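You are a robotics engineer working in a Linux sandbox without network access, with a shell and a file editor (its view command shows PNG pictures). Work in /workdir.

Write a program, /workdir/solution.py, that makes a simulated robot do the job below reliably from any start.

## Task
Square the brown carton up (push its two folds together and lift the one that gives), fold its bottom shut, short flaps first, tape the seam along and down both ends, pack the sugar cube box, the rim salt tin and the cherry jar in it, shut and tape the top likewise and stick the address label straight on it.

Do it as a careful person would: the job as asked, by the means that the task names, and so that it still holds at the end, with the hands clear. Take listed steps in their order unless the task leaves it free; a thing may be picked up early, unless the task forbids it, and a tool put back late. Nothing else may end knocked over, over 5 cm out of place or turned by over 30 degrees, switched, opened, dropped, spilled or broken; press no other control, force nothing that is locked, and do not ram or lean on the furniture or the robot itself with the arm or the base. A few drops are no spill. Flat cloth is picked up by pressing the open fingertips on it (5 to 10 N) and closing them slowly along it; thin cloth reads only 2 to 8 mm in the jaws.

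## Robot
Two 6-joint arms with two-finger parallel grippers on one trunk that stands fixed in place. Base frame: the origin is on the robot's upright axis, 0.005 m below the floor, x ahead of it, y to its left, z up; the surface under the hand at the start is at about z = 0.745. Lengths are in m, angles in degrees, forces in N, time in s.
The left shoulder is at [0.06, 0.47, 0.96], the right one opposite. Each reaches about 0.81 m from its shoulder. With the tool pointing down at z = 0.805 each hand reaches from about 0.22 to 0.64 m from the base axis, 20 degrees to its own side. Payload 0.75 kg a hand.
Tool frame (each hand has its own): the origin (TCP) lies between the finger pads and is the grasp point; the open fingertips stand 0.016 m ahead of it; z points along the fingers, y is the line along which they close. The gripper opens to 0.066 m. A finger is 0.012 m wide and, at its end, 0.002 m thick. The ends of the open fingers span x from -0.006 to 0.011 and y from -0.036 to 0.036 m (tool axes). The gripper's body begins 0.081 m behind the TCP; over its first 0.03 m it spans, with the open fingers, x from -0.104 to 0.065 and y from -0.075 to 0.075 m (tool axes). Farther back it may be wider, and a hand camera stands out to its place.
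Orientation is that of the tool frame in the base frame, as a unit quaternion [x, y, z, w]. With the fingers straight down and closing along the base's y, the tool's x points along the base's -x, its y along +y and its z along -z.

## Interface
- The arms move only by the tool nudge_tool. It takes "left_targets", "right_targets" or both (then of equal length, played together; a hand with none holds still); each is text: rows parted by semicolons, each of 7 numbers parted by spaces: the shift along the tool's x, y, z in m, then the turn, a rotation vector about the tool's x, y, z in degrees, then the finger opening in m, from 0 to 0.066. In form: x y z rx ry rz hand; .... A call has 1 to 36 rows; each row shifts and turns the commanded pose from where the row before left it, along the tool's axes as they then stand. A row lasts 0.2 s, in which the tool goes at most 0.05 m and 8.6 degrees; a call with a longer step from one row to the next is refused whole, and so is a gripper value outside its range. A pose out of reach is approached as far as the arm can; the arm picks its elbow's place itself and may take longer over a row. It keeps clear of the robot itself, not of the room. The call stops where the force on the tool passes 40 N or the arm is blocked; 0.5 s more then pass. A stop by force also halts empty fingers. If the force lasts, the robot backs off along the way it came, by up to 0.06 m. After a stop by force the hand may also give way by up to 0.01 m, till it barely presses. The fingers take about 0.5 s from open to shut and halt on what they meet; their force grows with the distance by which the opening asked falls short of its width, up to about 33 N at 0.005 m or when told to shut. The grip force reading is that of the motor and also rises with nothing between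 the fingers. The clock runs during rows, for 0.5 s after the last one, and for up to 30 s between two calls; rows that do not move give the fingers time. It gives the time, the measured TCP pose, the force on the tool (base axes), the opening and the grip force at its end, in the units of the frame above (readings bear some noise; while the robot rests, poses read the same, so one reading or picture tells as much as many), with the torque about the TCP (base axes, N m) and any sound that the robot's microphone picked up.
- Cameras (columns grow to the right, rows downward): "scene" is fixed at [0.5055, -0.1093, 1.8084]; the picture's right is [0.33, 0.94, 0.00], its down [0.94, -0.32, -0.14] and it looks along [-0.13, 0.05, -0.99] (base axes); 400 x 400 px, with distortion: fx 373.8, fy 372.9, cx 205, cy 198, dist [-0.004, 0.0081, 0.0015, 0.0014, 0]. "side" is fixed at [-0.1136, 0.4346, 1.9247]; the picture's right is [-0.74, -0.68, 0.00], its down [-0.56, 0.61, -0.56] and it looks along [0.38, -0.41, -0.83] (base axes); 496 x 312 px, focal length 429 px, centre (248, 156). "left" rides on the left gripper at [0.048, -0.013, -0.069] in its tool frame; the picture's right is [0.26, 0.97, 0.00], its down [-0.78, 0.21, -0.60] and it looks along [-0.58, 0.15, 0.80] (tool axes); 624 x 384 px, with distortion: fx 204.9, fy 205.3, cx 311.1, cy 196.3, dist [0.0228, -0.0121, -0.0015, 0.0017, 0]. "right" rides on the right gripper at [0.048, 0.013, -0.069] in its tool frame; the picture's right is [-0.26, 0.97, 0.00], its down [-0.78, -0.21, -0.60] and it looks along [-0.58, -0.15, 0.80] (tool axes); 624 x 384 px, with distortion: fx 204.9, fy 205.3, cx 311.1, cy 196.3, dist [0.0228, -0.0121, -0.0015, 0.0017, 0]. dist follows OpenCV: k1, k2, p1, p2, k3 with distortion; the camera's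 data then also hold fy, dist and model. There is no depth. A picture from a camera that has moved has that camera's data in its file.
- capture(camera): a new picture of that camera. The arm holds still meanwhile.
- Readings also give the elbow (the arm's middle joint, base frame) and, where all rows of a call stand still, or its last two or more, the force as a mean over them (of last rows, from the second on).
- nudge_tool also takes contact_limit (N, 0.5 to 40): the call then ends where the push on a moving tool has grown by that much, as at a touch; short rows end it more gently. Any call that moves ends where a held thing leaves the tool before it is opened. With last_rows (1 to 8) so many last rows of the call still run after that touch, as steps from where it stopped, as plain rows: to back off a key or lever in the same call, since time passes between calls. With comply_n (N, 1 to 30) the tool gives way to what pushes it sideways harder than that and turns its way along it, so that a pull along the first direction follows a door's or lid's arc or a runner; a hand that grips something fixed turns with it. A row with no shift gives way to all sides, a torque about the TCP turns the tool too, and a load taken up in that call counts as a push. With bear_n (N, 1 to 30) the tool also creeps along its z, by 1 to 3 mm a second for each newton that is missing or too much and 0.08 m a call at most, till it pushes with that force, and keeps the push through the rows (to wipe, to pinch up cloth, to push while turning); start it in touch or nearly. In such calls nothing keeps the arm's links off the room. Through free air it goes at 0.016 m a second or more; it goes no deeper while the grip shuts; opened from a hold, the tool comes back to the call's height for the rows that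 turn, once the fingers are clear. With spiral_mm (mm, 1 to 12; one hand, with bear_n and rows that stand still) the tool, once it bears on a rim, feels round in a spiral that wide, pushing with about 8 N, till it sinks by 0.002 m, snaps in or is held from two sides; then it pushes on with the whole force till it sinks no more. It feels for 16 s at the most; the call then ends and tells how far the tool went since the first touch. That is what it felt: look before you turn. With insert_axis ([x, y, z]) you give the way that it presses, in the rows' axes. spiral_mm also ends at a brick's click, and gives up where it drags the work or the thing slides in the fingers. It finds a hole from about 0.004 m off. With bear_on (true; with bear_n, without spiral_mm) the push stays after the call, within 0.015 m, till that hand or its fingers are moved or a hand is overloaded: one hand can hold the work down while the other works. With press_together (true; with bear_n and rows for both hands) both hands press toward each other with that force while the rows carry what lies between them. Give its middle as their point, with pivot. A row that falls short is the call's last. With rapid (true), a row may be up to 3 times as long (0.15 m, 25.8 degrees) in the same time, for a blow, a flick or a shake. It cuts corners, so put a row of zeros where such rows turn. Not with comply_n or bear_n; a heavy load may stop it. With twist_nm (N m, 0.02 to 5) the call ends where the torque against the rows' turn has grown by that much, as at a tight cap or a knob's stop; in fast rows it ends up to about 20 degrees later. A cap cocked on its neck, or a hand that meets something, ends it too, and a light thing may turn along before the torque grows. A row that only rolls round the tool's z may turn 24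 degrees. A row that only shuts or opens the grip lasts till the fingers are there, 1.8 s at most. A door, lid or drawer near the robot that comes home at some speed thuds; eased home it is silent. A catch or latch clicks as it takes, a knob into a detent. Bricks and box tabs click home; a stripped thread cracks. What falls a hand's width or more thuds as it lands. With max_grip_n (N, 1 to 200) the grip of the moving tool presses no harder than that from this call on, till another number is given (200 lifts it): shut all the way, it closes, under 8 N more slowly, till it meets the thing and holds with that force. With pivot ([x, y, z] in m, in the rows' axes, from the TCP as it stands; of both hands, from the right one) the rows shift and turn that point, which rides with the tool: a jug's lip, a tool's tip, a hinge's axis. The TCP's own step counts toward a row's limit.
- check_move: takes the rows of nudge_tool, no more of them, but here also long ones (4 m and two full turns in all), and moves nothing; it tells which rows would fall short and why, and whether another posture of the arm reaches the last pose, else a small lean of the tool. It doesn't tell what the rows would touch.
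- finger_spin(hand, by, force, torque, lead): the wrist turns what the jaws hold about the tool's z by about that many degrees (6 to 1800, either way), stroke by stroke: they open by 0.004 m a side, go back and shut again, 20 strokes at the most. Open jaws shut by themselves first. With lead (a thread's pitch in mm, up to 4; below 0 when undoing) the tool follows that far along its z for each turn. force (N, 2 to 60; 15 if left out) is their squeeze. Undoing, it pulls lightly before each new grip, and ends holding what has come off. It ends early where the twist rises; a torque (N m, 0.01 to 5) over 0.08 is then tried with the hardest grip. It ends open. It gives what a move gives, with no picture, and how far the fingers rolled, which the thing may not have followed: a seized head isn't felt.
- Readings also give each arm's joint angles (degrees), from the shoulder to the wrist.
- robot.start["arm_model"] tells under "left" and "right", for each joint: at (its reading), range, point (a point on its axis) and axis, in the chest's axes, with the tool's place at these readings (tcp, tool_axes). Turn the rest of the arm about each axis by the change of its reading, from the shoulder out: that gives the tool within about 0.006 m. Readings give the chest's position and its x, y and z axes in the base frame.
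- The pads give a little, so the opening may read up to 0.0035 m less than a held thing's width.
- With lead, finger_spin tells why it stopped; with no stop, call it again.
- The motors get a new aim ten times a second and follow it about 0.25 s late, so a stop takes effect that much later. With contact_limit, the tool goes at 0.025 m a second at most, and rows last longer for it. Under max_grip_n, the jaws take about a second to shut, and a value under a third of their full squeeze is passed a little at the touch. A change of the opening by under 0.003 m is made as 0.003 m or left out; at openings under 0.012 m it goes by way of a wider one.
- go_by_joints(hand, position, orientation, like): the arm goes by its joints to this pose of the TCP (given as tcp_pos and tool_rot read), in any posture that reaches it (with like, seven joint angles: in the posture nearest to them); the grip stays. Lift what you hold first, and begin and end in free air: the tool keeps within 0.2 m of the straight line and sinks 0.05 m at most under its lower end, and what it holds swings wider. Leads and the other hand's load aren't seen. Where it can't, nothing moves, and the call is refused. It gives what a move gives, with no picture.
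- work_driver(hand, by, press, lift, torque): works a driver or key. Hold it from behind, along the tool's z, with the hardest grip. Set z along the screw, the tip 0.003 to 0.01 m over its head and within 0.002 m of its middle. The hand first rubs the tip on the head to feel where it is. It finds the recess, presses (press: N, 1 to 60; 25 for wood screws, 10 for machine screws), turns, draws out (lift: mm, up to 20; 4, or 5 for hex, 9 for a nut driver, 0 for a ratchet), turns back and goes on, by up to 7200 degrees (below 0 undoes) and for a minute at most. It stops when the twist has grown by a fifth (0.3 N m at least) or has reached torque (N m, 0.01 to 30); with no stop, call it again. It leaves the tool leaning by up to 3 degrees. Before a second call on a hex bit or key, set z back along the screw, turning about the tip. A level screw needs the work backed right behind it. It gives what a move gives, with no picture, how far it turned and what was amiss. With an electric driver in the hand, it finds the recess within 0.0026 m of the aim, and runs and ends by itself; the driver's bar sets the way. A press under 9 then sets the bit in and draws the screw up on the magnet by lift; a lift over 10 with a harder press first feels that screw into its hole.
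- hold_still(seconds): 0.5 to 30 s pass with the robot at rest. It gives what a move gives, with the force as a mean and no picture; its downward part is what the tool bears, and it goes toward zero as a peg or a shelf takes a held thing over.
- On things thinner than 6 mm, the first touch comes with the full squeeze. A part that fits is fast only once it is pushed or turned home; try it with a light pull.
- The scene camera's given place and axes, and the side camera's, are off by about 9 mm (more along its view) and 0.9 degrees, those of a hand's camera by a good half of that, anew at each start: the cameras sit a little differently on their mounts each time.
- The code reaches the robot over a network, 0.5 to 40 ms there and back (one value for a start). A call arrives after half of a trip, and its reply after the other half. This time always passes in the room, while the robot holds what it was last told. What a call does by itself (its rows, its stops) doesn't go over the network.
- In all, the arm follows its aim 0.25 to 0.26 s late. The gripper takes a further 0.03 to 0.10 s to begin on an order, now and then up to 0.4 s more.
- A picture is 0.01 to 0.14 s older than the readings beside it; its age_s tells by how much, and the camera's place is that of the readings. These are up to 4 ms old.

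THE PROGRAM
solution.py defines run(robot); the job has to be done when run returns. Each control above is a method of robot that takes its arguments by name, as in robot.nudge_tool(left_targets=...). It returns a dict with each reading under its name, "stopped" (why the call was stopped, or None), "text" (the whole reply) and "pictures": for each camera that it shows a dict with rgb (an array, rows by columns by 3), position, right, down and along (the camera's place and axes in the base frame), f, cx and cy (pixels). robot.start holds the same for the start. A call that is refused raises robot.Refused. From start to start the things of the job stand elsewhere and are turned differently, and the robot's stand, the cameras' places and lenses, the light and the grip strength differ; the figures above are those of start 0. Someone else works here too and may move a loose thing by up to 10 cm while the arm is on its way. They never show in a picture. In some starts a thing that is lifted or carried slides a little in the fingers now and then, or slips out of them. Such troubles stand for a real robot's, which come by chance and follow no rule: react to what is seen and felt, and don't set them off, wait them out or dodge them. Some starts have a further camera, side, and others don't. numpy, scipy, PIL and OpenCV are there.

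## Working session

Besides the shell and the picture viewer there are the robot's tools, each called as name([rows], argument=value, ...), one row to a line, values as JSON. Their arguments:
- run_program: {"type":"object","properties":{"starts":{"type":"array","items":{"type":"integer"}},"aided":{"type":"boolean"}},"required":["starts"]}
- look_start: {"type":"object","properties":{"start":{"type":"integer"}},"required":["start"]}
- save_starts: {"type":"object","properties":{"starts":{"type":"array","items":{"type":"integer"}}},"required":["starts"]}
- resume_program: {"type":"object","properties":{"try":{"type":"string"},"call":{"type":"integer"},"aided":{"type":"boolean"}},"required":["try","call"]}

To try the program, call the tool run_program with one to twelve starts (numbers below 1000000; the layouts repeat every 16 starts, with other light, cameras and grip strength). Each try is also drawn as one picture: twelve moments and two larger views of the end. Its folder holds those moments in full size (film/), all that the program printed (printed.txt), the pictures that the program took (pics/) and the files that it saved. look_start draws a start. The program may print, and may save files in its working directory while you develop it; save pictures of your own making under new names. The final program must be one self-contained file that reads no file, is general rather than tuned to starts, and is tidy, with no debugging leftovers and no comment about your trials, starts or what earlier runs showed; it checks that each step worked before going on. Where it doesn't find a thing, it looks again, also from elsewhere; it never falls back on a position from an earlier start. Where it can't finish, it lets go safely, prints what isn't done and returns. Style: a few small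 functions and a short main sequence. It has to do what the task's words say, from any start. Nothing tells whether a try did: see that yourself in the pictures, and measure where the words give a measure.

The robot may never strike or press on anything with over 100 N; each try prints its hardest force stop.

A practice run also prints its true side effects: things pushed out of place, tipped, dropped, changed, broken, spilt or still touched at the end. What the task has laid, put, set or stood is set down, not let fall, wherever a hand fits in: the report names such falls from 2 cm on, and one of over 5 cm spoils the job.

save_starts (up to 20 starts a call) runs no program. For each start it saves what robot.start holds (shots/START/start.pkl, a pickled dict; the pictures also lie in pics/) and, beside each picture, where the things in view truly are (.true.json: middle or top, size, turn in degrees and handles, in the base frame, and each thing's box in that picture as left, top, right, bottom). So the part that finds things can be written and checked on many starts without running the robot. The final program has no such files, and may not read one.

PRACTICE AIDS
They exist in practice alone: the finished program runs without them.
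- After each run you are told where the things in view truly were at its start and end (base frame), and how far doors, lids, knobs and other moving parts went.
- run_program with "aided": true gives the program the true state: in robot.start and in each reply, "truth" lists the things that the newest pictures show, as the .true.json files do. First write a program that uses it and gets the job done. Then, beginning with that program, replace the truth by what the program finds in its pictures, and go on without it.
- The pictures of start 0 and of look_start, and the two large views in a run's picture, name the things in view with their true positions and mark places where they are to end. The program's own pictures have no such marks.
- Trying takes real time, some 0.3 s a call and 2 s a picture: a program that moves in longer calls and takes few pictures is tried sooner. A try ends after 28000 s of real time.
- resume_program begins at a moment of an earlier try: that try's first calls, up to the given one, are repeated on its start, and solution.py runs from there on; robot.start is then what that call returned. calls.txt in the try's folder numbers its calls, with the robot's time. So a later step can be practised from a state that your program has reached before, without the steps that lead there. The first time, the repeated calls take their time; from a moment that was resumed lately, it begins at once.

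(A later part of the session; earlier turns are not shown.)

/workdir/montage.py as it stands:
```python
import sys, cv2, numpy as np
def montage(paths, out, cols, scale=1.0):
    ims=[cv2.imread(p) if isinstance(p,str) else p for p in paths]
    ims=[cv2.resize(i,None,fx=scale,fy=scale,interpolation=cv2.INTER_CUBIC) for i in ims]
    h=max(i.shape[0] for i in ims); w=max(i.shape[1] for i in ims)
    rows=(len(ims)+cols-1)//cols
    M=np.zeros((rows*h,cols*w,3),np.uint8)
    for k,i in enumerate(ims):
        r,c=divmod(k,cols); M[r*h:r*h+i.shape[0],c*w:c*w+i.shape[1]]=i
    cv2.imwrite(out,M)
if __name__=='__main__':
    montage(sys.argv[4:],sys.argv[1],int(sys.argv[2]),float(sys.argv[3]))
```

```bash
cd /workdir; mkdir -p src; cat > src/10_core.py <<'E'
"""Erects a flat carton, tapes its bottom, packs three goods, tapes its top and labels it."""
import itertools

import cv2
import numpy as np
from scipy.ndimage import map_coordinates
from scipy.optimize import least_squares
from scipy.spatial.transform import Rotation

X, Y, Z = np.eye(3)
OPEN = 0.066


class Failed(Exception):
    """A step did not work and cannot be mended."""


# ---------------------------------------------------------------- geometry

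def unit(v):
    return np.asarray(v, float) / np.linalg.norm(v)


def shift(x=0.0, y=0.0, z=0.0):
    pose = np.eye(4)
    pose[:3, 3] = x, y, z
    return pose


def turn(axis, degrees, about=(0.0, 0.0, 0.0)):
    pose = np.eye(4)
    pose[:3, :3] = cv2.Rodrigues(unit(axis) * np.radians(degrees))[0]
    pose[:3, 3] = about - pose[:3, :3] @ about
    return pose


def twist(six):
    """The pose given by a shift and a rotation vector."""
    pose = shift(*six[:3])
    pose[:3, :3] = cv2.Rodrigues(np.array(six[3:], float))[0]
    return pose


def place(x, y, z, yaw):
    return shift(x, y, z) @ turn(Z, yaw)


def inverse(pose):
    return np.linalg.inv(pose)


def apply(pose, points):
    return np.asarray(points, float) @ pose[:3, :3].T + pose[:3, 3]


def rotvec(pose):
    return Rotation.from_matrix(pose[:3, :3]).as_rotvec()


def yaw_of(pose):
    return np.degrees(np.arctan2(pose[1, 0], pose[0, 0]))


def wrap(degrees, period=360.0):
    return (degrees + period / 2) % period - period / 2


def heading(yaw, dip=0.0):
    """Unit vector with this bearing that points so many degrees below level."""
    yaw, dip = np.radians([yaw, dip])
    return np.array([np.cos(yaw) * np.cos(dip), np.sin(yaw) * np.cos(dip), -np.sin(dip)])


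def tool(point, yaw, dip, roll=0.0):
    """Tool pose whose fingers point along heading(yaw, dip); at roll 0 they close level."""
    return shift(*point) @ turn(Z, yaw) @ turn(Y, 90 + dip) @ turn(Z, roll)


def tips(point, yaw, dip, roll=0.0):
    """As tool, but the point is where the fingertips end."""
    return tool(point, yaw, dip, roll) @ shift(-0.0025, 0, -0.016)


def between(a, b, share):
    pose = a @ twist(np.r_[0, 0, 0, rotvec(inverse(a) @ b) * share])
    pose[:3, 3] = a[:3, 3] + share * (b[:3, 3] - a[:3, 3])
    return pose


def apart(a, b):
    """Distance and angle between two poses."""
    step = inverse(a) @ b
    return np.linalg.norm(step[:3, 3]), np.degrees(np.linalg.norm(rotvec(step)))


# ---------------------------------------------------------------- arms

UPPER_ARM, FOREARM, HAND = np.array([0.05955, 0.0, 0.3]), 0.3, 0.1997
JOINT_LOW = np.radians([-170, -98, 12, -171, -101, -171])
JOINT_HIGH = np.radians([170, 69.5, 170, 171, 122, 171])
FRICTION = np.radians([0.17, 1.12, 0.55, 0.2, 0.25, 0.2])
SAG = np.radians([0, 0.2, 0.125, 0.8, 0.45, 0])
STIFFNESS = np.array([200.0, 120.0, 200.0, 60.0, 60.0, 30.0])


def spin(axis, angle):
    c, s = np.cos(angle), np.sin(angle)
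    return np.array([[[1, 0, 0], [0, c, -s], [0, s, c]],
                     [[c, 0, s], [0, 1, 0], [-s, 0, c]],
                     [[c, -s, 0], [s, c, 0], [0, 0, 1]]][axis])


class Arm:
    """Kinematics and servo model of one arm. Joint angles are true ones: reading plus offset."""

    def __init__(self, side, start):
        self.side = side
        self.shoulder = np.add(start["chest position"], start["arm_model"][side]["point"][1])
        self.offset = np.zeros(6)
        self.mount = np.zeros(6)
        self.trim = np.zeros(6)
        self.load = (0.0, np.zeros(3))
        self.grip = OPEN
        self.read(start)
        self.restart(self.fk(self.reading))

    def read(self, reply):
        angles = np.radians(np.delete(reply[self.side + "_joint angles"], 2))
        self.reading = angles * ([-1, 1, 1, -1, 1, -1] if self.side == "left" else 1)
        self.width = reply[self.side + "_grip_width"]
        self.force = np.array(reply[self.side + "_wrist_force"])

    def restart(self, sent):
        self.sent, self.goal, self.drift = sent, self.reading.copy(), np.zeros(6)

    @property
    def q(self):
        return self.goal + self.offset

    @property
    def aim(self):
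        return self.fk(self.q)

    @property
    def pose(self):
        return self.fk(self.reading + self.offset)

    def chain(self, q):
        """Tool pose, a point on each joint's axis, and the axes."""
        waist = spin(2, q[0])
        elbow = self.shoulder + waist @ spin(1, q[1]) @ UPPER_ARM
        fore = waist @ spin(1, q[1] + q[2] - np.pi / 2)
        wrist = elbow + FOREARM * fore[:, 0]
        hand = fore @ spin(0, q[3]) @ spin(1, q[4])
        pose = shift(*(wrist + HAND * hand[:, 0]))
        pose[:3, :3] = hand @ spin(0, q[5]) @ spin(1, np.pi / 2)
        points = np.array([self.shoulder, self.shoulder, elbow, wrist, wrist, wrist])
        return pose, points, np.array([Z, waist[:, 1], waist[:, 1], fore[:, 0], hand[:, 1], hand[:, 0]])

    def fk(self, q):
        return self.chain(q)[0]

    def ik(self, pose, near=None):
        """Joint angles for a pose, with the wrist nearest to `near`; None if out of reach."""
        near = self.q if near is None else near
        wrist = pose[:3, 3] - HAND * pose[:3, 2] - self.shoulder
        out, span, upper = np.hypot(*wrist[:2]), np.linalg.norm(wrist), np.linalg.norm(UPPER_ARM)
        if not 0.1 < span < upper + FOREARM:
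            return None
        lean = np.arctan2(out, wrist[2]) - np.arccos((upper ** 2 + span ** 2 - FOREARM ** 2) / (2 * upper * span))
        a, b = np.arctan2(wrist[1], wrist[0]), lean - np.arctan2(UPPER_ARM[0], UPPER_ARM[2])
        c = np.arctan2(out - upper * np.sin(lean), wrist[2] - upper * np.cos(lean)) - b
        m = (spin(2, a) @ spin(1, b + c - np.pi / 2)).T @ pose[:3, :3] @ spin(1, -np.pi / 2)
        both = np.array([[a, b, c, np.arctan2(s * m[1, 0], -s * m[2, 0]), s * np.arccos(np.clip(m[0, 0], -1, 1)),
                          np.arctan2(s * m[0, 1], s * m[0, 2])] for s in (1, -1)])
        both = near + wrap(both - near, 2 * np.pi)
        q = both[np.abs(both - near).sum(1).argmin()]
        return q if np.all((q - self.offset > JOINT_LOW) & (q - self.offset < JOINT_HIGH)) else None

    def order(self, q):
        """The pose to command so that the joints come to rest at q despite friction and weight."""
        pose, points, axes = self.chain(q)
        elbow, wrist = points[2], points[3]
        links = [(0.79, 0.25 * self.shoulder + 0.75 * elbow, 2), (0.73, 0.38 * elbow + 0.62 * wrist, 3),
                 (0.67, apply(pose, [-0.01, 0, -0.114]), 6)]

        def torque(mass, centre, joints=6):
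            return 9.81 * mass * np.sum(np.cross(points - centre, Z) * axes, 1) * (np.arange(6) < joints)

        self.drift = np.clip(self.drift + (q - self.q) / np.radians(0.1), -1, 1)
        self.goal = q - self.offset
        sag = SAG * sum(torque(*link) for link in links) + torque(self.load[0], apply(pose, self.load[1])) / STIFFNESS
        return self.fk(np.minimum(self.goal + self.drift * FRICTION - sag + self.trim, JOINT_HIGH + 0.007))

    def rows(self, order, count):
        """Rows of nudge_tool that take the commanded pose to `order`."""
        start, rows = self.sent, []
        for i in range(count):
            step = inverse(self.sent) @ between(start, order, (i + 1) / count)
            rows.append(" ".join("%.6f" % v for v in (*step[:3, 3], *np.degrees(rotvec(step)), self.grip)))
            self.sent = self.sent @ step
        return rows


class Rig:
    """Both arms, moved in true base coordinates."""

    def __init__(self, robot):
        self.robot = robot
        self.left, self.right = Arm("left", robot.start), Arm("right", robot.start)
        self.reply = robot.start

    def note(self, reply):
        self.reply = reply
        self.left.read(reply)
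        self.right.read(reply)

    def wait(self, seconds=0.5):
        self.note(self.robot.hold_still(seconds=seconds))

    def play(self, paths, **options):
        """Runs joint paths of equal length together. False if the robot cut them short."""
        rows = {arm: [] for arm in paths}
        for step in zip(*paths.values()):
            orders = {arm: arm.order(q) for arm, q in zip(paths, step)}
            count = 1 + int(max(max(np.divide(apart(arm.sent, orders[arm]), (0.049, 8.5))) for arm in paths))
            for arm in paths:
                rows[arm] += arm.rows(orders[arm], count)
        for i in range(0, max(map(len, rows.values())), 36):
            targets = {arm.side + "_targets": ";".join(rows[arm][i:i + 36]) for arm in paths}
            self.note(self.robot.nudge_tool(**targets, **options))
            if self.reply["stopped"] or "out of reach" in self.reply["text"]:
                for arm in paths:
                    self.resync(arm)
                return False
        return True

    def resync(self, arm):
        """Makes the commanded pose known again after a call was cut short."""
        arm.restart(None)
        arm.sent = arm.order(arm.q)
        try:
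            self.note(self.robot.go_by_joints(hand=arm.side, position=arm.sent[:3, 3].tolist(),
                                              orientation=Rotation.from_matrix(arm.sent[:3, :3]).as_quat().tolist(),
                                              like=self.reply[arm.side + "_joint angles"]))
        except self.robot.Refused:
            pass

    def move(self, routes, step=0.03, degrees=7.0, **options):
        """Takes each tool along straight lines through its list of poses."""
        paths = {arm: [arm.q] for arm in routes}
        last = {arm: arm.aim for arm in routes}
        for goals in zip(*routes.values()):
            count = 1 + int(max(max(np.divide(apart(last[arm], goal), (step, degrees)))
                                for arm, goal in zip(routes, goals)))
            for arm, goal in zip(routes, goals):
                for i in range(count):
                    q = arm.ik(between(last[arm], goal, (i + 1) / count), paths[arm][-1])
                    if q is None:
                        raise Failed("the %s arm does not reach" % arm.side)
                    paths[arm].append(q)
                last[arm] = goal
        return self.play({arm: path[1:] + path[-1:] for arm, path in paths.items()}, **options)

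    def swing(self, goals, degrees=6.0):
        """Takes each arm to its joint angles by turning all joints evenly."""
        count = 1 + int(max(np.abs(q - arm.q).max() for arm, q in goals.items()) / np.radians(degrees))
        return self.play({arm: [*np.linspace(arm.q, q, count + 1)[1:], q] for arm, q in goals.items()})

    def jaws(self, widths, force=200):
        for arm, width in widths.items():
            arm.grip = width
        return self.play({arm: [arm.q] * 3 for arm in widths}, max_grip_n=force)
E
cat > dev/hooks.py <<'E'

# ================= DEV HOOKS
import pickle, os, sys, traceback, time
np.set_printoptions(precision=3, suppress=True, linewidth=220)
class Spy:
    def __init__(s, robot): s.r=robot; s.start=robot.start; s.Refused=robot.Refused; s.n=0; s.T={}; s.seen(robot.start); s.t=0
    def seen(s,o):
        for t in o.get('truth') or []: s.T[t['name']]=dict(t,n=s.n)
    def __getattr__(s,name):
        f=getattr(s.r,name)
        def call(**kw):
            try: o=f(**kw)
            except s.Refused as e: s.n+=1; print('REFUSED',name,str(e)[:200]); raise
            s.n+=1; s.seen(o); s.t=o.get('time_s',s.t)
            ex=[l for l in o['text'].split('\n') if not l.startswith(('left_','right_','chest','time_s','taken','left joints','right joints'))]
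            if ex or o['stopped']: print('  #%d'%s.n,name,o['stopped'],' | '.join(ex)[:300])
            return o
        return call
def show(rig,*arms,tag=''):
    for a in arms:
        print('#%d %s %s at'%(rig.robot.n,tag,a.side[0]),a.pose[:3,3],'err',((a.pose-a.aim)[:3,3]*1e3).round(1),'dq',np.degrees(a.reading-a.goal).round(1),'F',a.force.round(0),'w %.4f'%a.width)
def parts(rig):
    T=rig.robot.T; n=rig.robot.n; c=T.get('brown carton')
    if c is None: return
    print('   carton',c['centre'],c['yaw'],c['tilt'],' '.join('%s=%d'%(''.join(w[0] for w in k.split()[2:]).upper(),t['now']) for k,t in sorted(T.items()) if 'now' in t and t['n']==n))
def snap(rig,*cams):
    for c in cams or ('scene',): rig.robot.capture(camera=c)
    parts(rig)
E
cat > dev/e4.py <<'E'
OFF={0:([.8,-.28,.15,-.88,1.84,.53],[-1.19,-.06,-.12,3.36,.35,-1.88]),4:([1.58,-.81,.34,-5.15,.1,1.27],[-.32,.37,-.71,.27,1.69,-1.27]),13:([.65,-.56,.23,-1.72,.25,-1.41],[1.25,-.25,.19,-3.48,-.21,-1.92])}
def run(robot):
    print(os.getcwd(),os.path.exists('/workdir/tmp'),os.listdir('.'))
    rig=Rig(Spy(robot)); L,R=rig.left,rig.right
    L.offset,R.offset=np.radians(OFF[4])
    C=place(.401,-.137,.742,2)   # x toward top, y left
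    rig.jaws({L:.05,R:.05})
    l=lambda y,z,d=55: C@tips([0,y,z],-90,d)
    r=lambda y,z,d=45: C@tips([0,y,z],90,d)
    rig.swing({L:L.ik(l(.135,.12)),R:R.ik(r(-.315,.2,70))}); show(rig,L,R)
    rig.move({L:[l(.133,.03)],R:[r(-.315,.03,60)]}); show(rig,L,R)
    for z in (.02,.014,.008,.004,.000):
        rig.move({L:[l(.133,z)],R:[r(-.315,z,60)]}); show(rig,L,R)
    rig.move({L:[l(.128,.003)],R:[r(-.305,.005,60)]}); show(rig,L,R)
    snap(rig,'left','right','side')
    def arc(a,rad=.172): return r(-.12-rad*np.cos(np.radians(a))-.003,.002+rad*np.sin(np.radians(a)),60)
    rig.move({R:[arc(1,.168)]},step=.004); show(rig,L,R); snap(rig,'right')
    for a in (10,20,35,50,65,80,90):
        rig.move({R:[arc(a,.163 if a<50 else .15)]},step=.008); show(rig,L,R); snap(rig,'side')
    for a in (70,50,30):
        rig.move({R:[arc(a,.15)]},step=.008); show(rig,L,R); snap(rig,'side')
E
cat src/10_core.py dev/hooks.py dev/e4.py > solution.py
```

```text
(no output)
```

run_program(starts=[4], aided=true)

```text
start 4: the program ran to its end; ended at 35 s after 34 calls; force stops 0; side effects: gift cherries is still touched; picture: runs/006_start4/film.png
truly, at the start (base frame, m): brown carton middle [0.401, -0.137, 0.744], turned -88.0 degrees; sugar cube box middle [0.337, 0.19, 0.759], turned 132.0 degrees; brown carton inside top [0.352, -0.139, 0.831], turned -88.0 degrees; rim salt tin middle [0.296, 0.061, 0.759], turned 123.0 degrees; cherry jar middle [0.429, 0.044, 0.772], turned 159.0 degrees; address label middle [0.541, 0.134, 0.817], turned -113.0 degrees; brown carton left bottom flap middle [0.305, -0.105, 0.751], turned to 0.0 degrees (shut 90.0, open 0.0); brown carton front bottom flap middle [0.302, -0.14, 0.744], turned to 0.0 degrees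 (shut 90.0, open 0.0); brown carton left wall middle [0.4, -0.102, 0.751], turned to 2.0 degrees (shut 90.0, open 0.0); brown carton back bottom flap middle [0.307, -0.31, 0.754], turned to 0.0 degrees (shut 90.0, open 0.0); brown carton back wall middle [0.406, -0.307, 0.754], turned to 178.0 degrees (shut 90.0, open 0.0); brown carton left top flap middle [0.495, -0.099, 0.751], turned to 0.0 degrees (shut 90.0, open 0.0); label feeder middle [0.565, 0.123, 0.78], turned -113.0 degrees; brown carton front top flap middle [0.5, -0.134, 0.744], turned to 0.0 degrees (shut 90.0, open 0.0); brown carton back top flap middle [0.505, -0.304, 0.754], turned to 0.0 degrees (shut 90.0, open 0.0)
truly, at the end (base frame, m): brown carton middle [0.4, -0.13, 0.744], turned -88.0 degrees; sugar cube box middle [0.337, 0.19, 0.759], turned 132.0 degrees; brown carton inside top [0.351, -0.131, 0.831], turned -88.0 degrees; rim salt tin middle [0.296, 0.061, 0.759], turned 123.0 degrees; cherry jar middle [0.429, 0.046, 0.772], turned 158.0 degrees; address label middle [0.541, 0.134, 0.817], turned -113.0 degrees; brown carton left wall middle [0.399, -0.095, 0.751], turned to 2.0 degrees (shut 90.0, open 0.0); brown carton right wall middle [0.408, -0.335, 0.747], turned to 2.0 degrees (shut 90.0, open 0.0); brown carton back wall middle [0.406, -0.299, 0.754], turned to 178.0 degrees (shut 90.0, open 0.0); brown carton left top flap middle [0.494, -0.091, 0.751], turned to 0.0 degrees (shut 90.0, open 0.0); brown carton left bottom flap middle [0.304, -0.098, 0.751], turned to 0.0 degrees (shut 90.0, open 0.0); brown carton right top flap middle [0.503, -0.331, 0.747], turned to -0.0 degrees (shut 90.0, open 0.0); brown carton front top flap middle [0.499, -0.126, 0.744],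 turned to 0.0 degrees (shut 90.0, open 0.0); brown carton back top flap middle [0.505, -0.296, 0.754], turned to 0.0 degrees (shut 90.0, open 0.0); brown carton back bottom flap middle [0.308, -0.303, 0.754], turned to 0.0 degrees (shut 90.0, open 0.0); brown carton front bottom flap middle [0.302, -0.133, 0.744], turned to 0.0 degrees (shut 90.0, open 0.0)
truly, parts that move: brown carton left bottom flap turns from 90 (shut) to 0 (open) degrees: 0 at the start, 0 to 0 on the way, 0 at the end; brown carton front bottom flap turns from 90 (shut) to 0 (open) degrees: 0 at the start, 0 to 0 on the way, 0 at the end; brown carton left wall turns from 90 (shut) to 0 (open) degrees: 2 at the start, 2 to 2 on the way, 2 at the end; brown carton back bottom flap turns from 90 (shut) to 0 (open) degrees: 0 at the start, 0 to 0 on the way, 0 at the end; brown carton back wall turns from 90 (shut) to 0 (open) degrees: 178 at the start, 178 to 178 on the way, 178 at the end; brown carton left top flap turns from 90 (shut) to 0 (open) degrees: 0 at the start, 0 to 0 on the way, 0 at the end; brown carton front top flap turns from 90 (shut) to 0 (open) degrees: 0 at the start, 0 to 0 on the way, 0 at the end; brown carton back top flap turns from 90 (shut) to 0 (open) degrees: 0 at the start, 0 to 0 on the way, 0 at the end
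7. 11.] w 0.0503
#19  r at [ 0.413 -0.398  0.86 ] err [3.2 1.4 7.1] dq [-0.1 -0.7 -0.3  0.8  0.5 -0.4] F [ 4. -1. -8.] w 0.0500
   carton [0.4, -0.13, 0.744] -88.0 0 BTF=0 BW=178 FBF=0 FTF=0 LBF=0 LTF=0 LW=2 RBF=0 RTF=0 RW=2
#21  l at [ 0.405 -0.014  0.788] err [  8.8 -11.7  28.2] dq [-0.1 -2.  -1.4 -0.   0.1  0.7] F [-8.  8. 11.] w 0.0503
#21  r at [ 0.411 -0.36   0.881] err [2.2 2.4 7. ] dq [-0.  -0.7 -0.3  0.8  0.6 -0.3] F [-2.  0. -9.] w 0.0500
   carton [0.4, -0.13, 0.744] -88.0 0 BTF=0 BW=178 FBF=0 FTF=0 LBF=0 LTF=0 LW=2 RBF=0 RTF=0 RW=2
#23  l at [ 0.405 -0.013  0.787] err [  8.6 -11.5  27.2] dq [-0.1 -1.9 -1.4 -0.   0.1  0.7] F [-7.  7. 11.] w 0.0503
#23  r at [ 0.41  -0.328  0.902] err [1.9 1.3 7. ] dq [-0.1 -0.7 -0.3  0.5  0.4  0. ] F [-1. -0. -9.] w 0.0500
   carton [0.4, -0.13, 0.744] -88.0 0 BBF=0 BTF=0 BW=178 FBF=0 FTF=0 LBF=0 LTF=0 LW=2 RTF=0 RW=2
#25  l at [ 0.405 -0.013  0.787] err [  8.6 -11.5  27.2] dq [-0.1 -1.9 -1.4 -0.   0.1  0.7] F [-8.  7. 11.] w 0.0503
#25  r at [ 0.409 -0.292  0.914] err [ 2.2 -0.3  7.5] dq [-0.3 -0.9 -0.1  0.5  0.2 -0.7] F [-1. -3. -7.] w 0.0500
   carton [0.4, -0.13, 0.744] -88.0 0 BBF=0 BTF=0 BW=178 FBF=0 FTF=0 LBF=0 LTF=0 LW=2 RTF=0 RW=2
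#27  l at [ 0.405 -0.013  0.787] err [  8.6 -11.5  27.2] dq [-0.1 -1.9 -1.4 -0.   0.1  0.7] F [-7.  8. 11.] w 0.0503
#27  r at [ 0.407 -0.264  0.915] err [1.8 1.6 6.2] dq [-0.1 -0.6 -0.2  0.6  0.1 -0.1] F [-12.  -6.   0.] w 0.0500
   carton [0.4, -0.13, 0.744] -88.0 0 BBF=0 BTF=0 BW=178 FBF=0 FTF=0 LBF=0 LTF=0 LW=2 RTF=0 RW=2
#29  l at [ 0.405 -0.013  0.787] err [  8.6 -11.5  27.2] dq [-0.1 -1.9 -1.4 -0.   0.1  0.7] F [-7.  7. 11.] w 0.0503
#29  r at [ 0.408 -0.316  0.907] err [0.6 0.6 6.9] dq [-0.2 -1.   0.1  0.7  0.2 -0.7] F [12.  3. -3.] w 0.0500
   carton [0.4, -0.13, 0.744] -88.0 0 BBF=0 BTF=0 BW=178 FBF=0 FTF=0 LBF=0 LTF=0 LW=2 RTF=0 RW=2
#31  l at [ 0.405 -0.013  0.787] err [  8.6 -11.5  27.2] dq [-0.1 -1.9 -1.4 -0.   0.1  0.7] F [-8.  7. 12.] w 0.0503
#31  r at [ 0.409 -0.36   0.877] err [0.5 2.2 3.4] dq [-0.1 -0.4  0.2  1.2  0.2 -0.5] F [3. 1. 5.] w 0.0500
   carton [0.4, -0.13, 0.744] -88.0 0 BTF=0 BW=178 FBF=0 FTF=0 LBF=0 LTF=0 LW=2 RBF=0 RTF=0 RW=2
#33  l at [ 0.405 -0.013  0.787] err [  8.6 -11.5  27.2] dq [-0.1 -1.9 -1.4 -0.   0.1  0.7] F [-7.  8. 10.] w 0.0503
#33  r at [ 0.411 -0.393  0.837] err [0.6 2.9 2.6] dq [ 0.  -0.3  0.2  1.3  0.2 -0.8] F [0. 1. 4.] w 0.0500
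   carton [0.4, -0.13, 0.744] -88.0 0 BBF=0 BTF=0 BW=178 FTF=0 LBF=0 LTF=0 LW=2 RBF=0 RTF=0 RW=2
```

```bash
cd /workdir; head -28 runs/006_start4/printed.txt; P=runs/006_start4/pics; python3 montage.py tmp/m.png 3 0.8 $(ls $P/*.png | tail -n +5 | head -3); python3 - <<'E'
import json,glob,numpy as np
for s in range(16):
    T={}
    for f in glob.glob(f'/workdir/shots/{s}/pics/*.true.json'):
        for t in json.load(open(f))['things']: T[t['name']]=t
    c=T['brown carton']; a=np.radians(c['yaw']+90); R=np.array([[np.cos(a),-np.sin(a)],[np.sin(a),np.cos(a)]])
    f=lambda p:((np.array(p[:2])-c['centre'][:2])@R*100).round(0).astype(int).tolist()
    print(s,c['yaw']+90,'Lsh',f([.06,.47]),'Rsh',f([.06,-.47]),*[(n[:5],f(T[n]['centre'])) for n in ('sugar cube box','rim salt tin','cherry jar','label feeder','red tape gun','leaflet') if n in T])
E
```

```text
/workdir/runs/006_start4 True ['.link', 'solution.py', 'printed.txt', 'pics']
#2  l at [0.399 0.004 0.886] err [ 2.7 -0.8  9.2] dq [ 0.1 -0.8 -0.3  0.1  0.1 -0.2] F [-1.  1.  5.] w 0.0500
#2  r at [ 0.413 -0.453  0.963] err [0.5 1.8 4.8] dq [-0.2 -0.6  0.   0.9  0.1 -0.5] F [15. -2.  1.] w 0.0500
#3  l at [ 0.4   -0.001  0.801] err [ 3.4 -4.3 14.2] dq [-0.  -1.3 -0.2 -0.4 -0.1  0.7] F [-8.  9.  8.] w 0.0500
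#3  r at [ 0.412 -0.453  0.789] err [0.2 4.5 2.4] dq [ 0.2 -0.2  0.3  1.3  0.4 -0.7] F [-1.  1.  5.] w 0.0500
#4  l at [ 0.402 -0.005  0.796] err [ 6.  -8.2 19.9] dq [-0.2 -1.5 -0.9  0.3 -0.2 -0.4] F [-7.  8.  9.] w 0.0500
#4  r at [ 0.412 -0.454  0.778] err [-0.6  3.8  0.8] dq [ 0.1  0.   0.3  1.2  0.3 -0.9] F [-3.  1.  4.] w 0.0500
#5  l at [ 0.403 -0.007  0.794] err [  6.9 -10.1  23.4] dq [-0.3 -1.7 -1.1  0.5 -0.3 -0.4] F [-8.  7. 11.] w 0.0500
#5  r at [ 0.411 -0.454  0.773] err [-1.   3.7  2. ] dq [ 0.1 -0.2  0.2  0.9  0.6 -0.6] F [-9.  2.  6.] w 0.0500
#6  l at [ 0.404 -0.009  0.792] err [  7.8 -12.2  27.8] dq [-0.4 -2.1 -1.2  0.4 -0.4 -0.3] F [-6.  6. 12.] w 0.0500
#6  r at [ 0.416 -0.454  0.769] err [3.7 3.2 3.8] dq [ 0.1 -0.4  0.1  1.7 -0.  -1.1] F [-6.  2.  5.] w 0.0500
#7  l at [ 0.405 -0.01   0.79 ] err [  8.8 -13.2  29.9] dq [-0.3 -2.2 -1.2 -0.4 -0.4  0.8] F [-8.  6. 12.] w 0.0503
#7  r at [ 0.415 -0.454  0.764] err [2.4 3.6 3. ] dq [ 0.1 -0.3  0.2  1.6  0.2 -1. ] F [-10.   2.   6.] w 0.0500
#8  l at [ 0.405 -0.011  0.79 ] err [  8.7 -14.1  33. ] dq [-0.3 -2.5 -1.2 -0.5 -0.2  0.8] F [-5.  5. 15.] w 0.0503
#8  r at [ 0.415 -0.454  0.761] err [2.8 3.3 3.9] dq [ 0.1 -0.4  0.1  1.5  0.2 -1. ] F [-11.   2.   8.] w 0.0503
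#9  l at [ 0.405 -0.013  0.787] err [  8.4 -11.4  27.7] dq [-0.1 -2.  -1.3 -0.1  0.1  0.8] F [-7.  8. 12.] w 0.0503
#9  r at [ 0.415 -0.444  0.767] err [2.8 3.2 5.2] dq [ 0.1 -0.7  0.1  1.4  0.3 -1.1] F [12. -4. -8.] w 0.0500
   carton [0.401, -0.137, 0.744] -88.0 0 BTF=0 BW=178 FTF=0 LBF=0 LTF=0 LW=2 RBF=0 RTF=0 RW=2
#13  l at [ 0.405 -0.014  0.788] err [  8.8 -11.7  28.2] dq [-0.1 -2.  -1.4 -0.   0.1  0.8] F [-8.  7. 11.] w 0.0503
#13  r at [ 0.414 -0.431  0.767] err [2.5 2.7 5.1] dq [ 0.  -0.6  0.1  1.2  0.4 -0.9] F [12. -5. -8.] w 0.0500
   carton [0.4, -0.13, 0.744] -88.0 0 BTF=0 BW=178 FTF=0 LBF=0 LTF=0 LW=2 RBF=0 RTF=0 RW=2
#15  l at [ 0.405 -0.014  0.788] err [  8.8 -11.7  28.2] dq [-0.1 -2.  -1.4 -0.   0.1  0.8] F [-6.  8. 11.] w 0.0503
#15  r at [ 0.413 -0.424  0.792] err [2.1 2.6 4.2] dq [-0.  -0.4  0.   1.2  0.4 -0.9] F [12. -2. -9.] w 0.0500
   carton [0.4, -0.13, 0.744] -88.0 0 BTF=0 BW=178 FTF=0 LBF=0 LTF=0 LW=2 RBF=0 RTF=0 RW=2
#17  l at [ 0.405 -0.014  0.788] err [  8.8 -11.7  28.2] dq [-0.1 -2.  -1.4 -0.   0.1  0.7] F [-7.  8. 11.] w 0.0503
#17  r at [ 0.411 -0.417  0.819] err [0.4 2.3 4.6] dq [-0.1 -0.5  0.1  0.9  0.7 -0.4] F [ 5. -2. -9.] w 0.0500
   carton [0.4, -0.13, 0.744] -88.0 0 BTF=0 BW=178 FBF=0 FTF=0 LBF=0 LTF=0 LW=2 RBF=0 RTF=0 RW=2
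#19  l at [ 0.405 -0.014  0.788] err [  8.8 -11.7  28.2] dq [-0.1 -2.  -1.4 -0.   0.1  0.7] F [-8.  7. 11.] w 0.0503
0 -2.0 Lsh [-37, 65] Rsh [-34, -29] ('sugar', [9, 16]) ('rim s', [-4, 43]) ('cherr', [-3, 18]) ('label', [10, 32])
1 3.0 Lsh [-24, 66] Rsh [-29, -27] ('sugar', [-10, 24]) ('rim s', [6, 39]) ('cherr', [-9, 38]) ('label', [13, 27])
2 1.0 Lsh [-28, 64] Rsh [-30, -30] ('sugar', [13, 41]) ('rim s', [8, 23]) ('cherr', [24, 34]) ('label', [28, 18]) ('red t', [18, -40])
3 22.0 Lsh [-5, 70] Rsh [-41, -17] ('sugar', [4, 22]) ('rim s', [18, 22]) ('cherr', [33, 30]) ('label', [30, 14])
4 2.0 Lsh [-32, 62] Rsh [-35, -32] ('sugar', [-5, 33]) ('rim s', [-10, 20]) ('cherr', [3, 18]) ('label', [17, 25])
5 1.0 Lsh [-41, 70] Rsh [-43, -24] ('sugar', [-19, 21]) ('rim s', [-4, 40]) ('cherr', [-14, 40]) ('label', [11, 30]) ('leafl', [28, -4])
6 -9.0 Lsh [-36, 51] Rsh [-21, -42] ('sugar', [-10, 23]) ('rim s', [-3, 42]) ('cherr', [0, 18]) ('label', [15, 23]) ('leafl', [31, -8])
7 -5.0 Lsh [-37, 52] Rsh [-29, -42] ('sugar', [6, 19]) ('rim s', [4, 30]) ('cherr', [17, 12]) ('label', [28, 24]) ('leafl', [40, -25])
8 14.0 Lsh [-21, 76] Rsh [-43, -15] ('sugar', [-10, 30]) ('rim s', [-2, 25]) ('cherr', [-1, 40]) ('label', [13, 27])
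9 -2.0 Lsh [-21, 63] Rsh [-18, -31] ('sugar', [9, 21]) ('rim s', [6, 42]) ('cherr', [9, 33]) ('label', [26, 23])
10 17.0 Lsh [-5, 65] Rsh [-32, -24] ('sugar', [5, 32]) ('rim s', [5, 21]) ('cherr', [16, 37]) ('label', [22, 17])
11 -26.0 Lsh [-62, 45] Rsh [-21, -40] ('sugar', [-11, 21]) ('rim s', [-10, 34]) ('cherr', [-21, 32]) ('label', [2, 36])
12 -12.0 Lsh [-47, 65] Rsh [-27, -27] ('sugar', [-8, 38]) ('rim s', [5, 40]) ('cherr', [1, 30]) ('label', [13, 28]) ('leafl', [38, -8])
13 -4.0 Lsh [-38, 60] Rsh [-31, -34] ('sugar', [-11, 24]) ('rim s', [-1, 17]) ('cherr', [-8, 34]) ('label', [13, 28])
14 -1.0 Lsh [-29, 56] Rsh [-27, -38] ('sugar', [-10, 25]) ('rim s', [5, 17]) ('cherr', [13, 15]) ('label', [13, 27])
15 -7.0 Lsh [-31, 55] Rsh [-19, -39] ('sugar', [12, 30]) ('rim s', [15, 16]) ('cherr', [-1, 25]) ('label', [25, 30])
```

View /workdir/tmp/m.png

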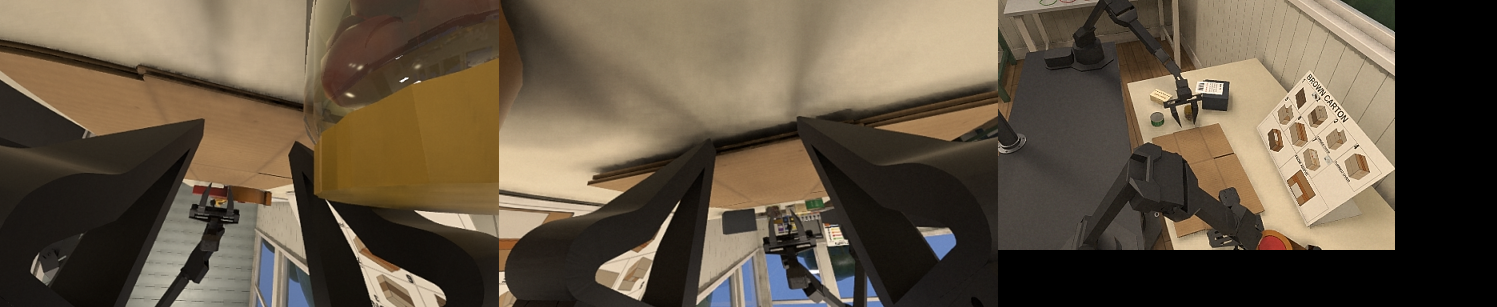

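```bash
cd /workdir; cat >> dev/hooks.py <<'E'
OFF={0:([.8,-.28,.15,-.88,1.84,.53],[-1.19,-.06,-.12,3.36,.35,-1.88]),4:([1.58,-.81,.34,-5.15,.1,1.27],[-.32,.37,-.71,.27,1.69,-1.27]),13:([.65,-.56,.23,-1.72,.25,-1.41],[1.25,-.25,.19,-3.48,-.21,-1.92])}
def save(rig,name,**extra):
    st={a.side:dict(a.__dict__) for a in (rig.left,rig.right)}
    pickle.dump((st,{k:v for k,v in rig.__dict__.items() if k not in('robot','left','right','reply')},extra),open(name+'.pkl','wb')); print('SAVED',name,'at call',rig.robot.n)
def load(rig,path):
    st,d,extra=pickle.load(open('/workdir/runs/'+path+'.pkl','rb')); rig.__dict__.update(d)
    for a in (rig.left,rig.right): a.__dict__.update(st[a.side])
    return extra
E
cat > dev/e4.py <<'E'
def run(robot):
    rig=Rig(Spy(robot)); L,R=rig.left,rig.right
    L.offset,R.offset=np.radians(OFF[4]); rig.resync(L); rig.resync(R); show(rig,L,R)
    C=place(.401,-.137,.742,2)   # x toward top, y left
    rig.jaws({L:.03,R:.05})
    l=lambda y,z,d=80: C@tips([-.02,y,z],-90,d)
    r=lambda y,z,d=45: C@tips([-.02,y,z],90,d)
    rig.swing({L:L.ik(l(.135,.12)),R:R.ik(r(-.315,.2,70))}); show(rig,L,R)
    rig.move({L:[l(.133,.02)],R:[r(-.31,.02,55)]}); show(rig,L,R)
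    for z in (.006,.000):
        rig.move({L:[l(.133,z)],R:[r(-.31,z,55)]}); show(rig,L,R)
    def arc(a,rad=.172): return r(-.115-rad*np.cos(np.radians(a)),.002+rad*np.sin(np.radians(a)),55)
    for rad in (.175,.168,.162): rig.move({R:[arc(0,rad)]},step=.004); show(rig,L,R)
    snap(rig,'left','right')
    for a in (5,10,20,35,50,65,80,90):
        if a==50: rig.move({L:[l(.133,0,65)]})
        rig.move({R:[arc(a,.16 if a<50 else .15)]},step=.008); show(rig,R); snap(rig,'side')
    for a in (70,50,30):
        rig.move({R:[arc(a,.15)]},step=.008); show(rig,R); snap(rig,'side')
E
cat src/10_core.py dev/hooks.py dev/e4.py > solution.py
```

```text
(no output)
```

run_program(starts=[4], aided=true)

```text
start 4: the program ran to its end; ended at 37 s after 36 calls; force stops 1, the hardest at 47 N; side effects: gift carton is still touched; gift carton right is still touched; gift carton back is still touched; gift carton left is still touched; gift cherries is still touched; picture: runs/007_start4/film.png
truly, at the start (base frame, m): brown carton middle [0.401, -0.137, 0.744], turned -88.0 degrees; sugar cube box middle [0.337, 0.19, 0.759], turned 132.0 degrees; brown carton inside top [0.352, -0.139, 0.831], turned -88.0 degrees; rim salt tin middle [0.296, 0.061, 0.759], turned 123.0 degrees; cherry jar middle [0.429, 0.044, 0.772], turned 159.0 degrees; address label middle [0.541, 0.134, 0.817], turned -113.0 degrees; brown carton left bottom flap middle [0.305, -0.105, 0.751], turned to 0.0 degrees (shut 90.0, open 0.0); brown carton front bottom flap middle [0.302, -0.14, 0.744], turned to 0.0 degrees (shut 90.0, open 0.0); brown carton left wall middle [0.4, -0.102, 0.751], turned to 2.0 degrees (shut 90.0, open 0.0); brown carton back bottom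 flap middle [0.307, -0.31, 0.754], turned to 0.0 degrees (shut 90.0, open 0.0); brown carton back wall middle [0.406, -0.307, 0.754], turned to 178.0 degrees (shut 90.0, open 0.0); brown carton left top flap middle [0.495, -0.099, 0.751], turned to 0.0 degrees (shut 90.0, open 0.0); label feeder middle [0.565, 0.123, 0.78], turned -113.0 degrees; brown carton front top flap middle [0.5, -0.134, 0.744], turned to 0.0 degrees (shut 90.0, open 0.0); brown carton back top flap middle [0.505, -0.304, 0.754], turned to 0.0 degrees (shut 90.0, open 0.0)
truly, at the end (base frame, m): brown carton middle [0.406, -0.118, 0.745], turned -90.0 degrees; sugar cube box middle [0.337, 0.19, 0.759], turned 132.0 degrees; brown carton inside top [0.356, -0.119, 0.832], turned -90.0 degrees; rim salt tin middle [0.296, 0.061, 0.759], turned 123.0 degrees; cherry jar middle [0.449, 0.06, 0.772], turned 144.0 degrees; address label middle [0.541, 0.134, 0.817], turned -113.0 degrees; brown carton left wall middle [0.405, -0.073, 0.789], turned to 27.6 degrees (shut 90.0, open 0.0); brown carton right wall middle [0.407, -0.315, 0.783], turned to 27.6 degrees (shut 90.0, open 0.0); brown carton left bottom flap middle [0.31, -0.074, 0.788], turned to 0.0 degrees (shut 90.0, open 0.0); brown carton right bottom flap middle [0.312, -0.315, 0.783], turned to -0.0 degrees (shut 90.0, open 0.0); brown carton back wall middle [0.406, -0.269, 0.827], turned to 152.4 degrees (shut 90.0, open 0.0); brown carton left top flap middle [0.5, -0.072, 0.789], turned to 0.0 degrees (shut 90.0, open 0.0); brown carton right top flap middle [0.502, -0.314, 0.784], turned to -0.0 degrees (shut 90.0, open 0.0); brown carton front bottom flap middle [0.307, -0.119, 0.745], turned to 0.7 degrees (shut 90.0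, open 0.0); brown carton back bottom flap middle [0.308, -0.27, 0.826], turned to 0.0 degrees (shut 90.0, open 0.0); brown carton back top flap middle [0.505, -0.269, 0.827], turned to 0.0 degrees (shut 90.0, open 0.0)
truly, parts that move: brown carton left bottom flap turns from 90 (shut) to 0 (open) degrees: 0 at the start, 0 to 0 on the way, 0 at the end; brown carton front bottom flap turns from 90 (shut) to 0 (open) degrees: 0 at the start, 0 to 0.7 on the way, 0.7 at the end; brown carton left wall turns from 90 (shut) to 0 (open) degrees: 2 at the start, 2 to 73.4 on the way, 27.6 at the end; brown carton back bottom flap turns from 90 (shut) to 0 (open) degrees: 0 at the start, 0 to 0 on the way, 0 at the end; brown carton back wall turns from 90 (shut) to 0 (open) degrees: 178 at the start, 106.6 to 178 on the way, 152.4 at the end; brown carton left top flap turns from 90 (shut) to 0 (open) degrees: 0 at the start, 0 to 0 on the way, 0 at the end; brown carton front top flap turns from 90 (shut) to 0 (open) degrees: 0 at the start, 0 to 0 on the way, 0 at the end; brown carton back top flap turns from 90 (shut) to 0 (open) degrees: 0 at the start, 0 to 0 on the way, 0 at the end
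 13. -13.  -6.] w 0.0500
   carton [0.402, -0.125, 0.748] -88.0 2 BBF=0 BW=165 FBF=0 FTF=0 LBF=0 LTF=0 LW=14 RBF=0 RTF=0 RW=14
#19  r at [ 0.394 -0.399  0.853] err [ 4.  -8.   3.1] dq [-1.  -0.4 -0.6 -1.   0.1  0.5] F [-3. -9. -5.] w 0.0500
   carton [0.402, -0.126, 0.744] -88.0 0 BBF=0 BW=145 FBF=0 FTF=0 LBF=0 LTF=0 LW=34 RBF=0 RTF=0 RW=34
#22  r at [ 0.399 -0.37   0.885] err [ 10.  -14.2  11.7] dq [-2.  -1.7 -0.9 -1.2  0.1 -0.1] F [ -3. -16.   7.] w 0.0500
   carton [0.402, -0.124, 0.745] -88.0 1 BBF=0 BTF=0 BW=131 FBF=0 LBF=0 LTF=0 LW=48 RBF=0 RTF=0 RW=48
#24  r at [ 0.398 -0.331  0.913] err [10.1 -8.3 18.2] dq [-1.5 -2.3 -1.  -0.4  0.5  0.3] F [ -4. -14.  14.] w 0.0500
   carton [0.402, -0.124, 0.746] -88.0 1 BBF=0 BTF=0 BW=115 FBF=0 LBF=0 LTF=0 LW=64 RBF=0 RTF=0 RW=64
#26  r at [ 0.398 -0.305  0.923] err [ 12.3 -19.4  16.5] dq [-2.9 -2.5 -0.7 -1.7  0.5 -0.3] F [ -8. -31.  16.] w 0.0511
   carton [0.405, -0.123, 0.746] -89.0 1 BBF=0 BTF=0 BW=106 FBF=0 LBF=0 LTF=0 LW=73 RBF=0 RTF=0 RW=73
  #28 nudge_tool stopped in row 3 (right hand): the force on the tool passed its limit at 47 N (the readings are from after the stop); the commanded pose is now the measured one stops so far: 1, the hardest at 47 N | stopped in row 3 (right hand): the force on the tool passed its limit at 47 N (the readings are from after the stop); the commanded pose is now the measured one
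  #29 go_by_joints None stops so far: 1, the hardest at 47 N
#29  r at [ 0.4   -0.305  0.923] err [ 0.3 -0.6  0. ] dq [-0.1  0.   0.   0.   0.   0. ] F [-2. -1. -3.] w 0.0500
   carton [0.407, -0.121, 0.746] -89.0 1 BBF=0 BTF=0 BW=107 FBF=0 LBF=0 LTF=0 LW=72 RBF=0 RTF=0 RW=72
  #31 nudge_tool None stops so far: 1, the hardest at 47 N
#31  r at [ 0.399 -0.315  0.919] err [12.4 -4.  19.1] dq [-1.2 -2.1 -1.2  0.7  0.1  0.1] F [  6. -10.  30.] w 0.0488
   carton [0.407, -0.121, 0.746] -89.0 1 BBF=0 BTF=0 BW=110 FBF=0 LBF=0 LTF=0 LW=69 RBF=0 RTF=0 RW=69
  #33 nudge_tool None stops so far: 1, the hardest at 47 N
#33  r at [ 0.398 -0.367  0.883] err [  9.4 -11.1   9.9] dq [-1.9 -1.3 -0.6  0.   0.  -0.6] F [  9. -15.  23.] w 0.0488
   carton [0.407, -0.12, 0.746] -89.0 1 BBF=0 BTF=0 BW=132 FBF=0 LBF=0 LTF=0 LW=47 RBF=0 RTF=0 RW=47
  #35 nudge_tool None stops so far: 1, the hardest at 47 N
#35  r at [ 0.396 -0.401  0.835] err [  5.7 -11.6   1.4] dq [-1.6 -0.3 -0.4 -0.6 -0.5 -0.1] F [  8. -13.  11.] w 0.0496
   carton [0.406, -0.118, 0.745] -90.0 0 BBF=0 BTF=0 BW=152 FBF=0 LBF=0 LTF=0 LW=27 RBF=0 RTF=0 RW=27
```

```bash
cd /workdir; D=$(ls -d runs/0* | tail -1); head -28 $D/printed.txt; python3 montage.py tmp/m.png 4 0.7 $(ls $D/pics/*.png | tail -n +5 | head -12)
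```

```text
#2  l at [0.311 0.156 1.049] err [0.5 0.4 0. ] dq [ 0.1  0.   0.  -0.   0.   0. ] F [ 1. -2. -0.] w 0.0659
#2  r at [ 0.316 -0.163  1.07 ] err [0. 0. 0.] dq [ 0.  0.  0. -0.  0.  0.] F [-3. -3. -4.] w 0.0659
#4  l at [ 0.377 -0.004  0.88 ] err [ 0.4 -1.7  2.3] dq [-0.1 -0.1 -0.3 -0.  -0.1  0. ] F [-11.  17.   0.] w 0.0300
#4  r at [ 0.392 -0.455  0.959] err [-0.   0.8  1.2] dq [ 0.1 -0.4  0.2  0.  -0.3  0.2] F [12. -1.  0.] w 0.0500
#5  l at [ 0.376 -0.005  0.778] err [-0.5 -0.5 -0. ] dq [-0.  -0.1  0.3 -0.1 -0.3  0.2] F [ 0. -0.  5.] w 0.0300
#5  r at [ 0.392 -0.454  0.776] err [-0.5  0.6 -0.8] dq [ 0.2  0.1 -0.  -0.3 -0.1  0.4] F [-10.   3.   6.] w 0.0500
#6  l at [ 0.375 -0.006  0.767] err [-1.  -1.3  2.7] dq [-0.1 -0.4  0.4 -0.1 -0.3  0.1] F [ 0. -1.  5.] w 0.0300
#6  r at [ 0.392 -0.454  0.762] err [-0.5  0.8 -0.8] dq [ 0.2  0.1  0.  -0.2 -0.1  0.3] F [-10.   3.   7.] w 0.0500
#7  l at [ 0.374 -0.006  0.761] err [-2.2 -1.7  3.1] dq [-0.2 -0.5  0.4 -0.2 -0.2  0.1] F [-2.  3.  9.] w 0.0300
#7  r at [ 0.393 -0.454  0.761] err [0.8 0.3 4. ] dq [ 0.1 -0.7 -0.  -0.4  0.4  0.5] F [-16.   3.  18.] w 0.0496
#8  l at [ 0.374 -0.006  0.761] err [-2.2 -1.7  3.1] dq [-0.2 -0.5  0.4 -0.2 -0.2  0.1] F [-4.  4. 12.] w 0.0300
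#8  r at [ 0.393 -0.436  0.76 ] err [ 1.4 -0.9  1.9] dq [-0.1 -0.4  0.1  0.2 -0.1 -0.1] F [10. -4. -8.] w 0.0500
#9  l at [ 0.376 -0.005  0.761] err [-0.5 -0.6  3.1] dq [-0.  -0.5  0.4 -0.2 -0.2  0.2] F [-2.  4. 11.] w 0.0300
#9  r at [ 0.394 -0.431  0.761] err [ 2.9 -3.6  2.2] dq [-0.5 -0.4 -0.1 -0.1 -0.1 -0. ] F [11. -8. -6.] w 0.0500
#10  l at [ 0.379 -0.003  0.761] err [2.2 1.2 3. ] dq [ 0.3 -0.5  0.4 -0.1 -0.2  0.2] F [-0.  5. 11.] w 0.0300
#10  r at [ 0.393 -0.429  0.761] err [ 2.5 -7.1  2.2] dq [-0.9 -0.6  0.  -0.4 -0.4 -0.2] F [ 11. -13.  -5.] w 0.0500
   carton [0.401, -0.127, 0.744] -88.0 0 BBF=0 BW=178 FBF=0 LBF=0 LTF=0 LW=2 RBF=0 RTF=0 RW=2
#13  r at [ 0.392 -0.427  0.773] err [ 1.  -8.2  0.2] dq [-1.2 -0.2 -0.1 -0.7 -0.1 -0.1] F [ 12. -12.  -9.] w 0.0500
   carton [0.401, -0.126, 0.747] -88.0 1 BBF=0 BW=177 FBF=0 LBF=0 LTF=0 LW=2 RBF=0 RTF=0 RW=2
#15  r at [ 0.393 -0.426  0.787] err [ 1.8 -8.8  0.6] dq [-1.2 -0.2 -0.2 -0.9 -0.1 -0. ] F [ 12. -12.  -9.] w 0.0500
   carton [0.401, -0.125, 0.75] -88.0 3 BBF=0 BW=176 FBF=0 LBF=0 LTF=0 LW=3 RBF=0 RTF=0 RW=3
#17  r at [ 0.393 -0.42   0.814] err [ 2.3 -9.9  0.7] dq [-1.3 -0.2 -0.3 -1.1 -0.1  0. ] F [ 13. -13.  -6.] w 0.0500
   carton [0.402, -0.125, 0.748] -88.0 2 BBF=0 BW=165 FBF=0 FTF=0 LBF=0 LTF=0 LW=14 RBF=0 RTF=0 RW=14
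#19  r at [ 0.394 -0.399  0.853] err [ 4.  -8.   3.1] dq [-1.  -0.4 -0.6 -1.   0.1  0.5] F [-3. -9. -5.] w 0.0500
   carton [0.402, -0.126, 0.744] -88.0 0 BBF=0 BW=145 FBF=0 FTF=0 LBF=0 LTF=0 LW=34 RBF=0 RTF=0 RW=34
#22  r at [ 0.399 -0.37   0.885] err [ 10.  -14.2  11.7] dq [-2.  -1.7 -0.9 -1.2  0.1 -0.1] F [ -3. -16.   7.] w 0.0500
   carton [0.402, -0.124, 0.745] -88.0 1 BBF=0 BTF=0 BW=131 FBF=0 LBF=0 LTF=0 LW=48 RBF=0 RTF=0 RW=48
#24  r at [ 0.398 -0.331  0.913] err [10.1 -8.3 18.2] dq [-1.5 -2.3 -1.  -0.4  0.5  0.3] F [ -4. -14.  14.] w 0.0500
```

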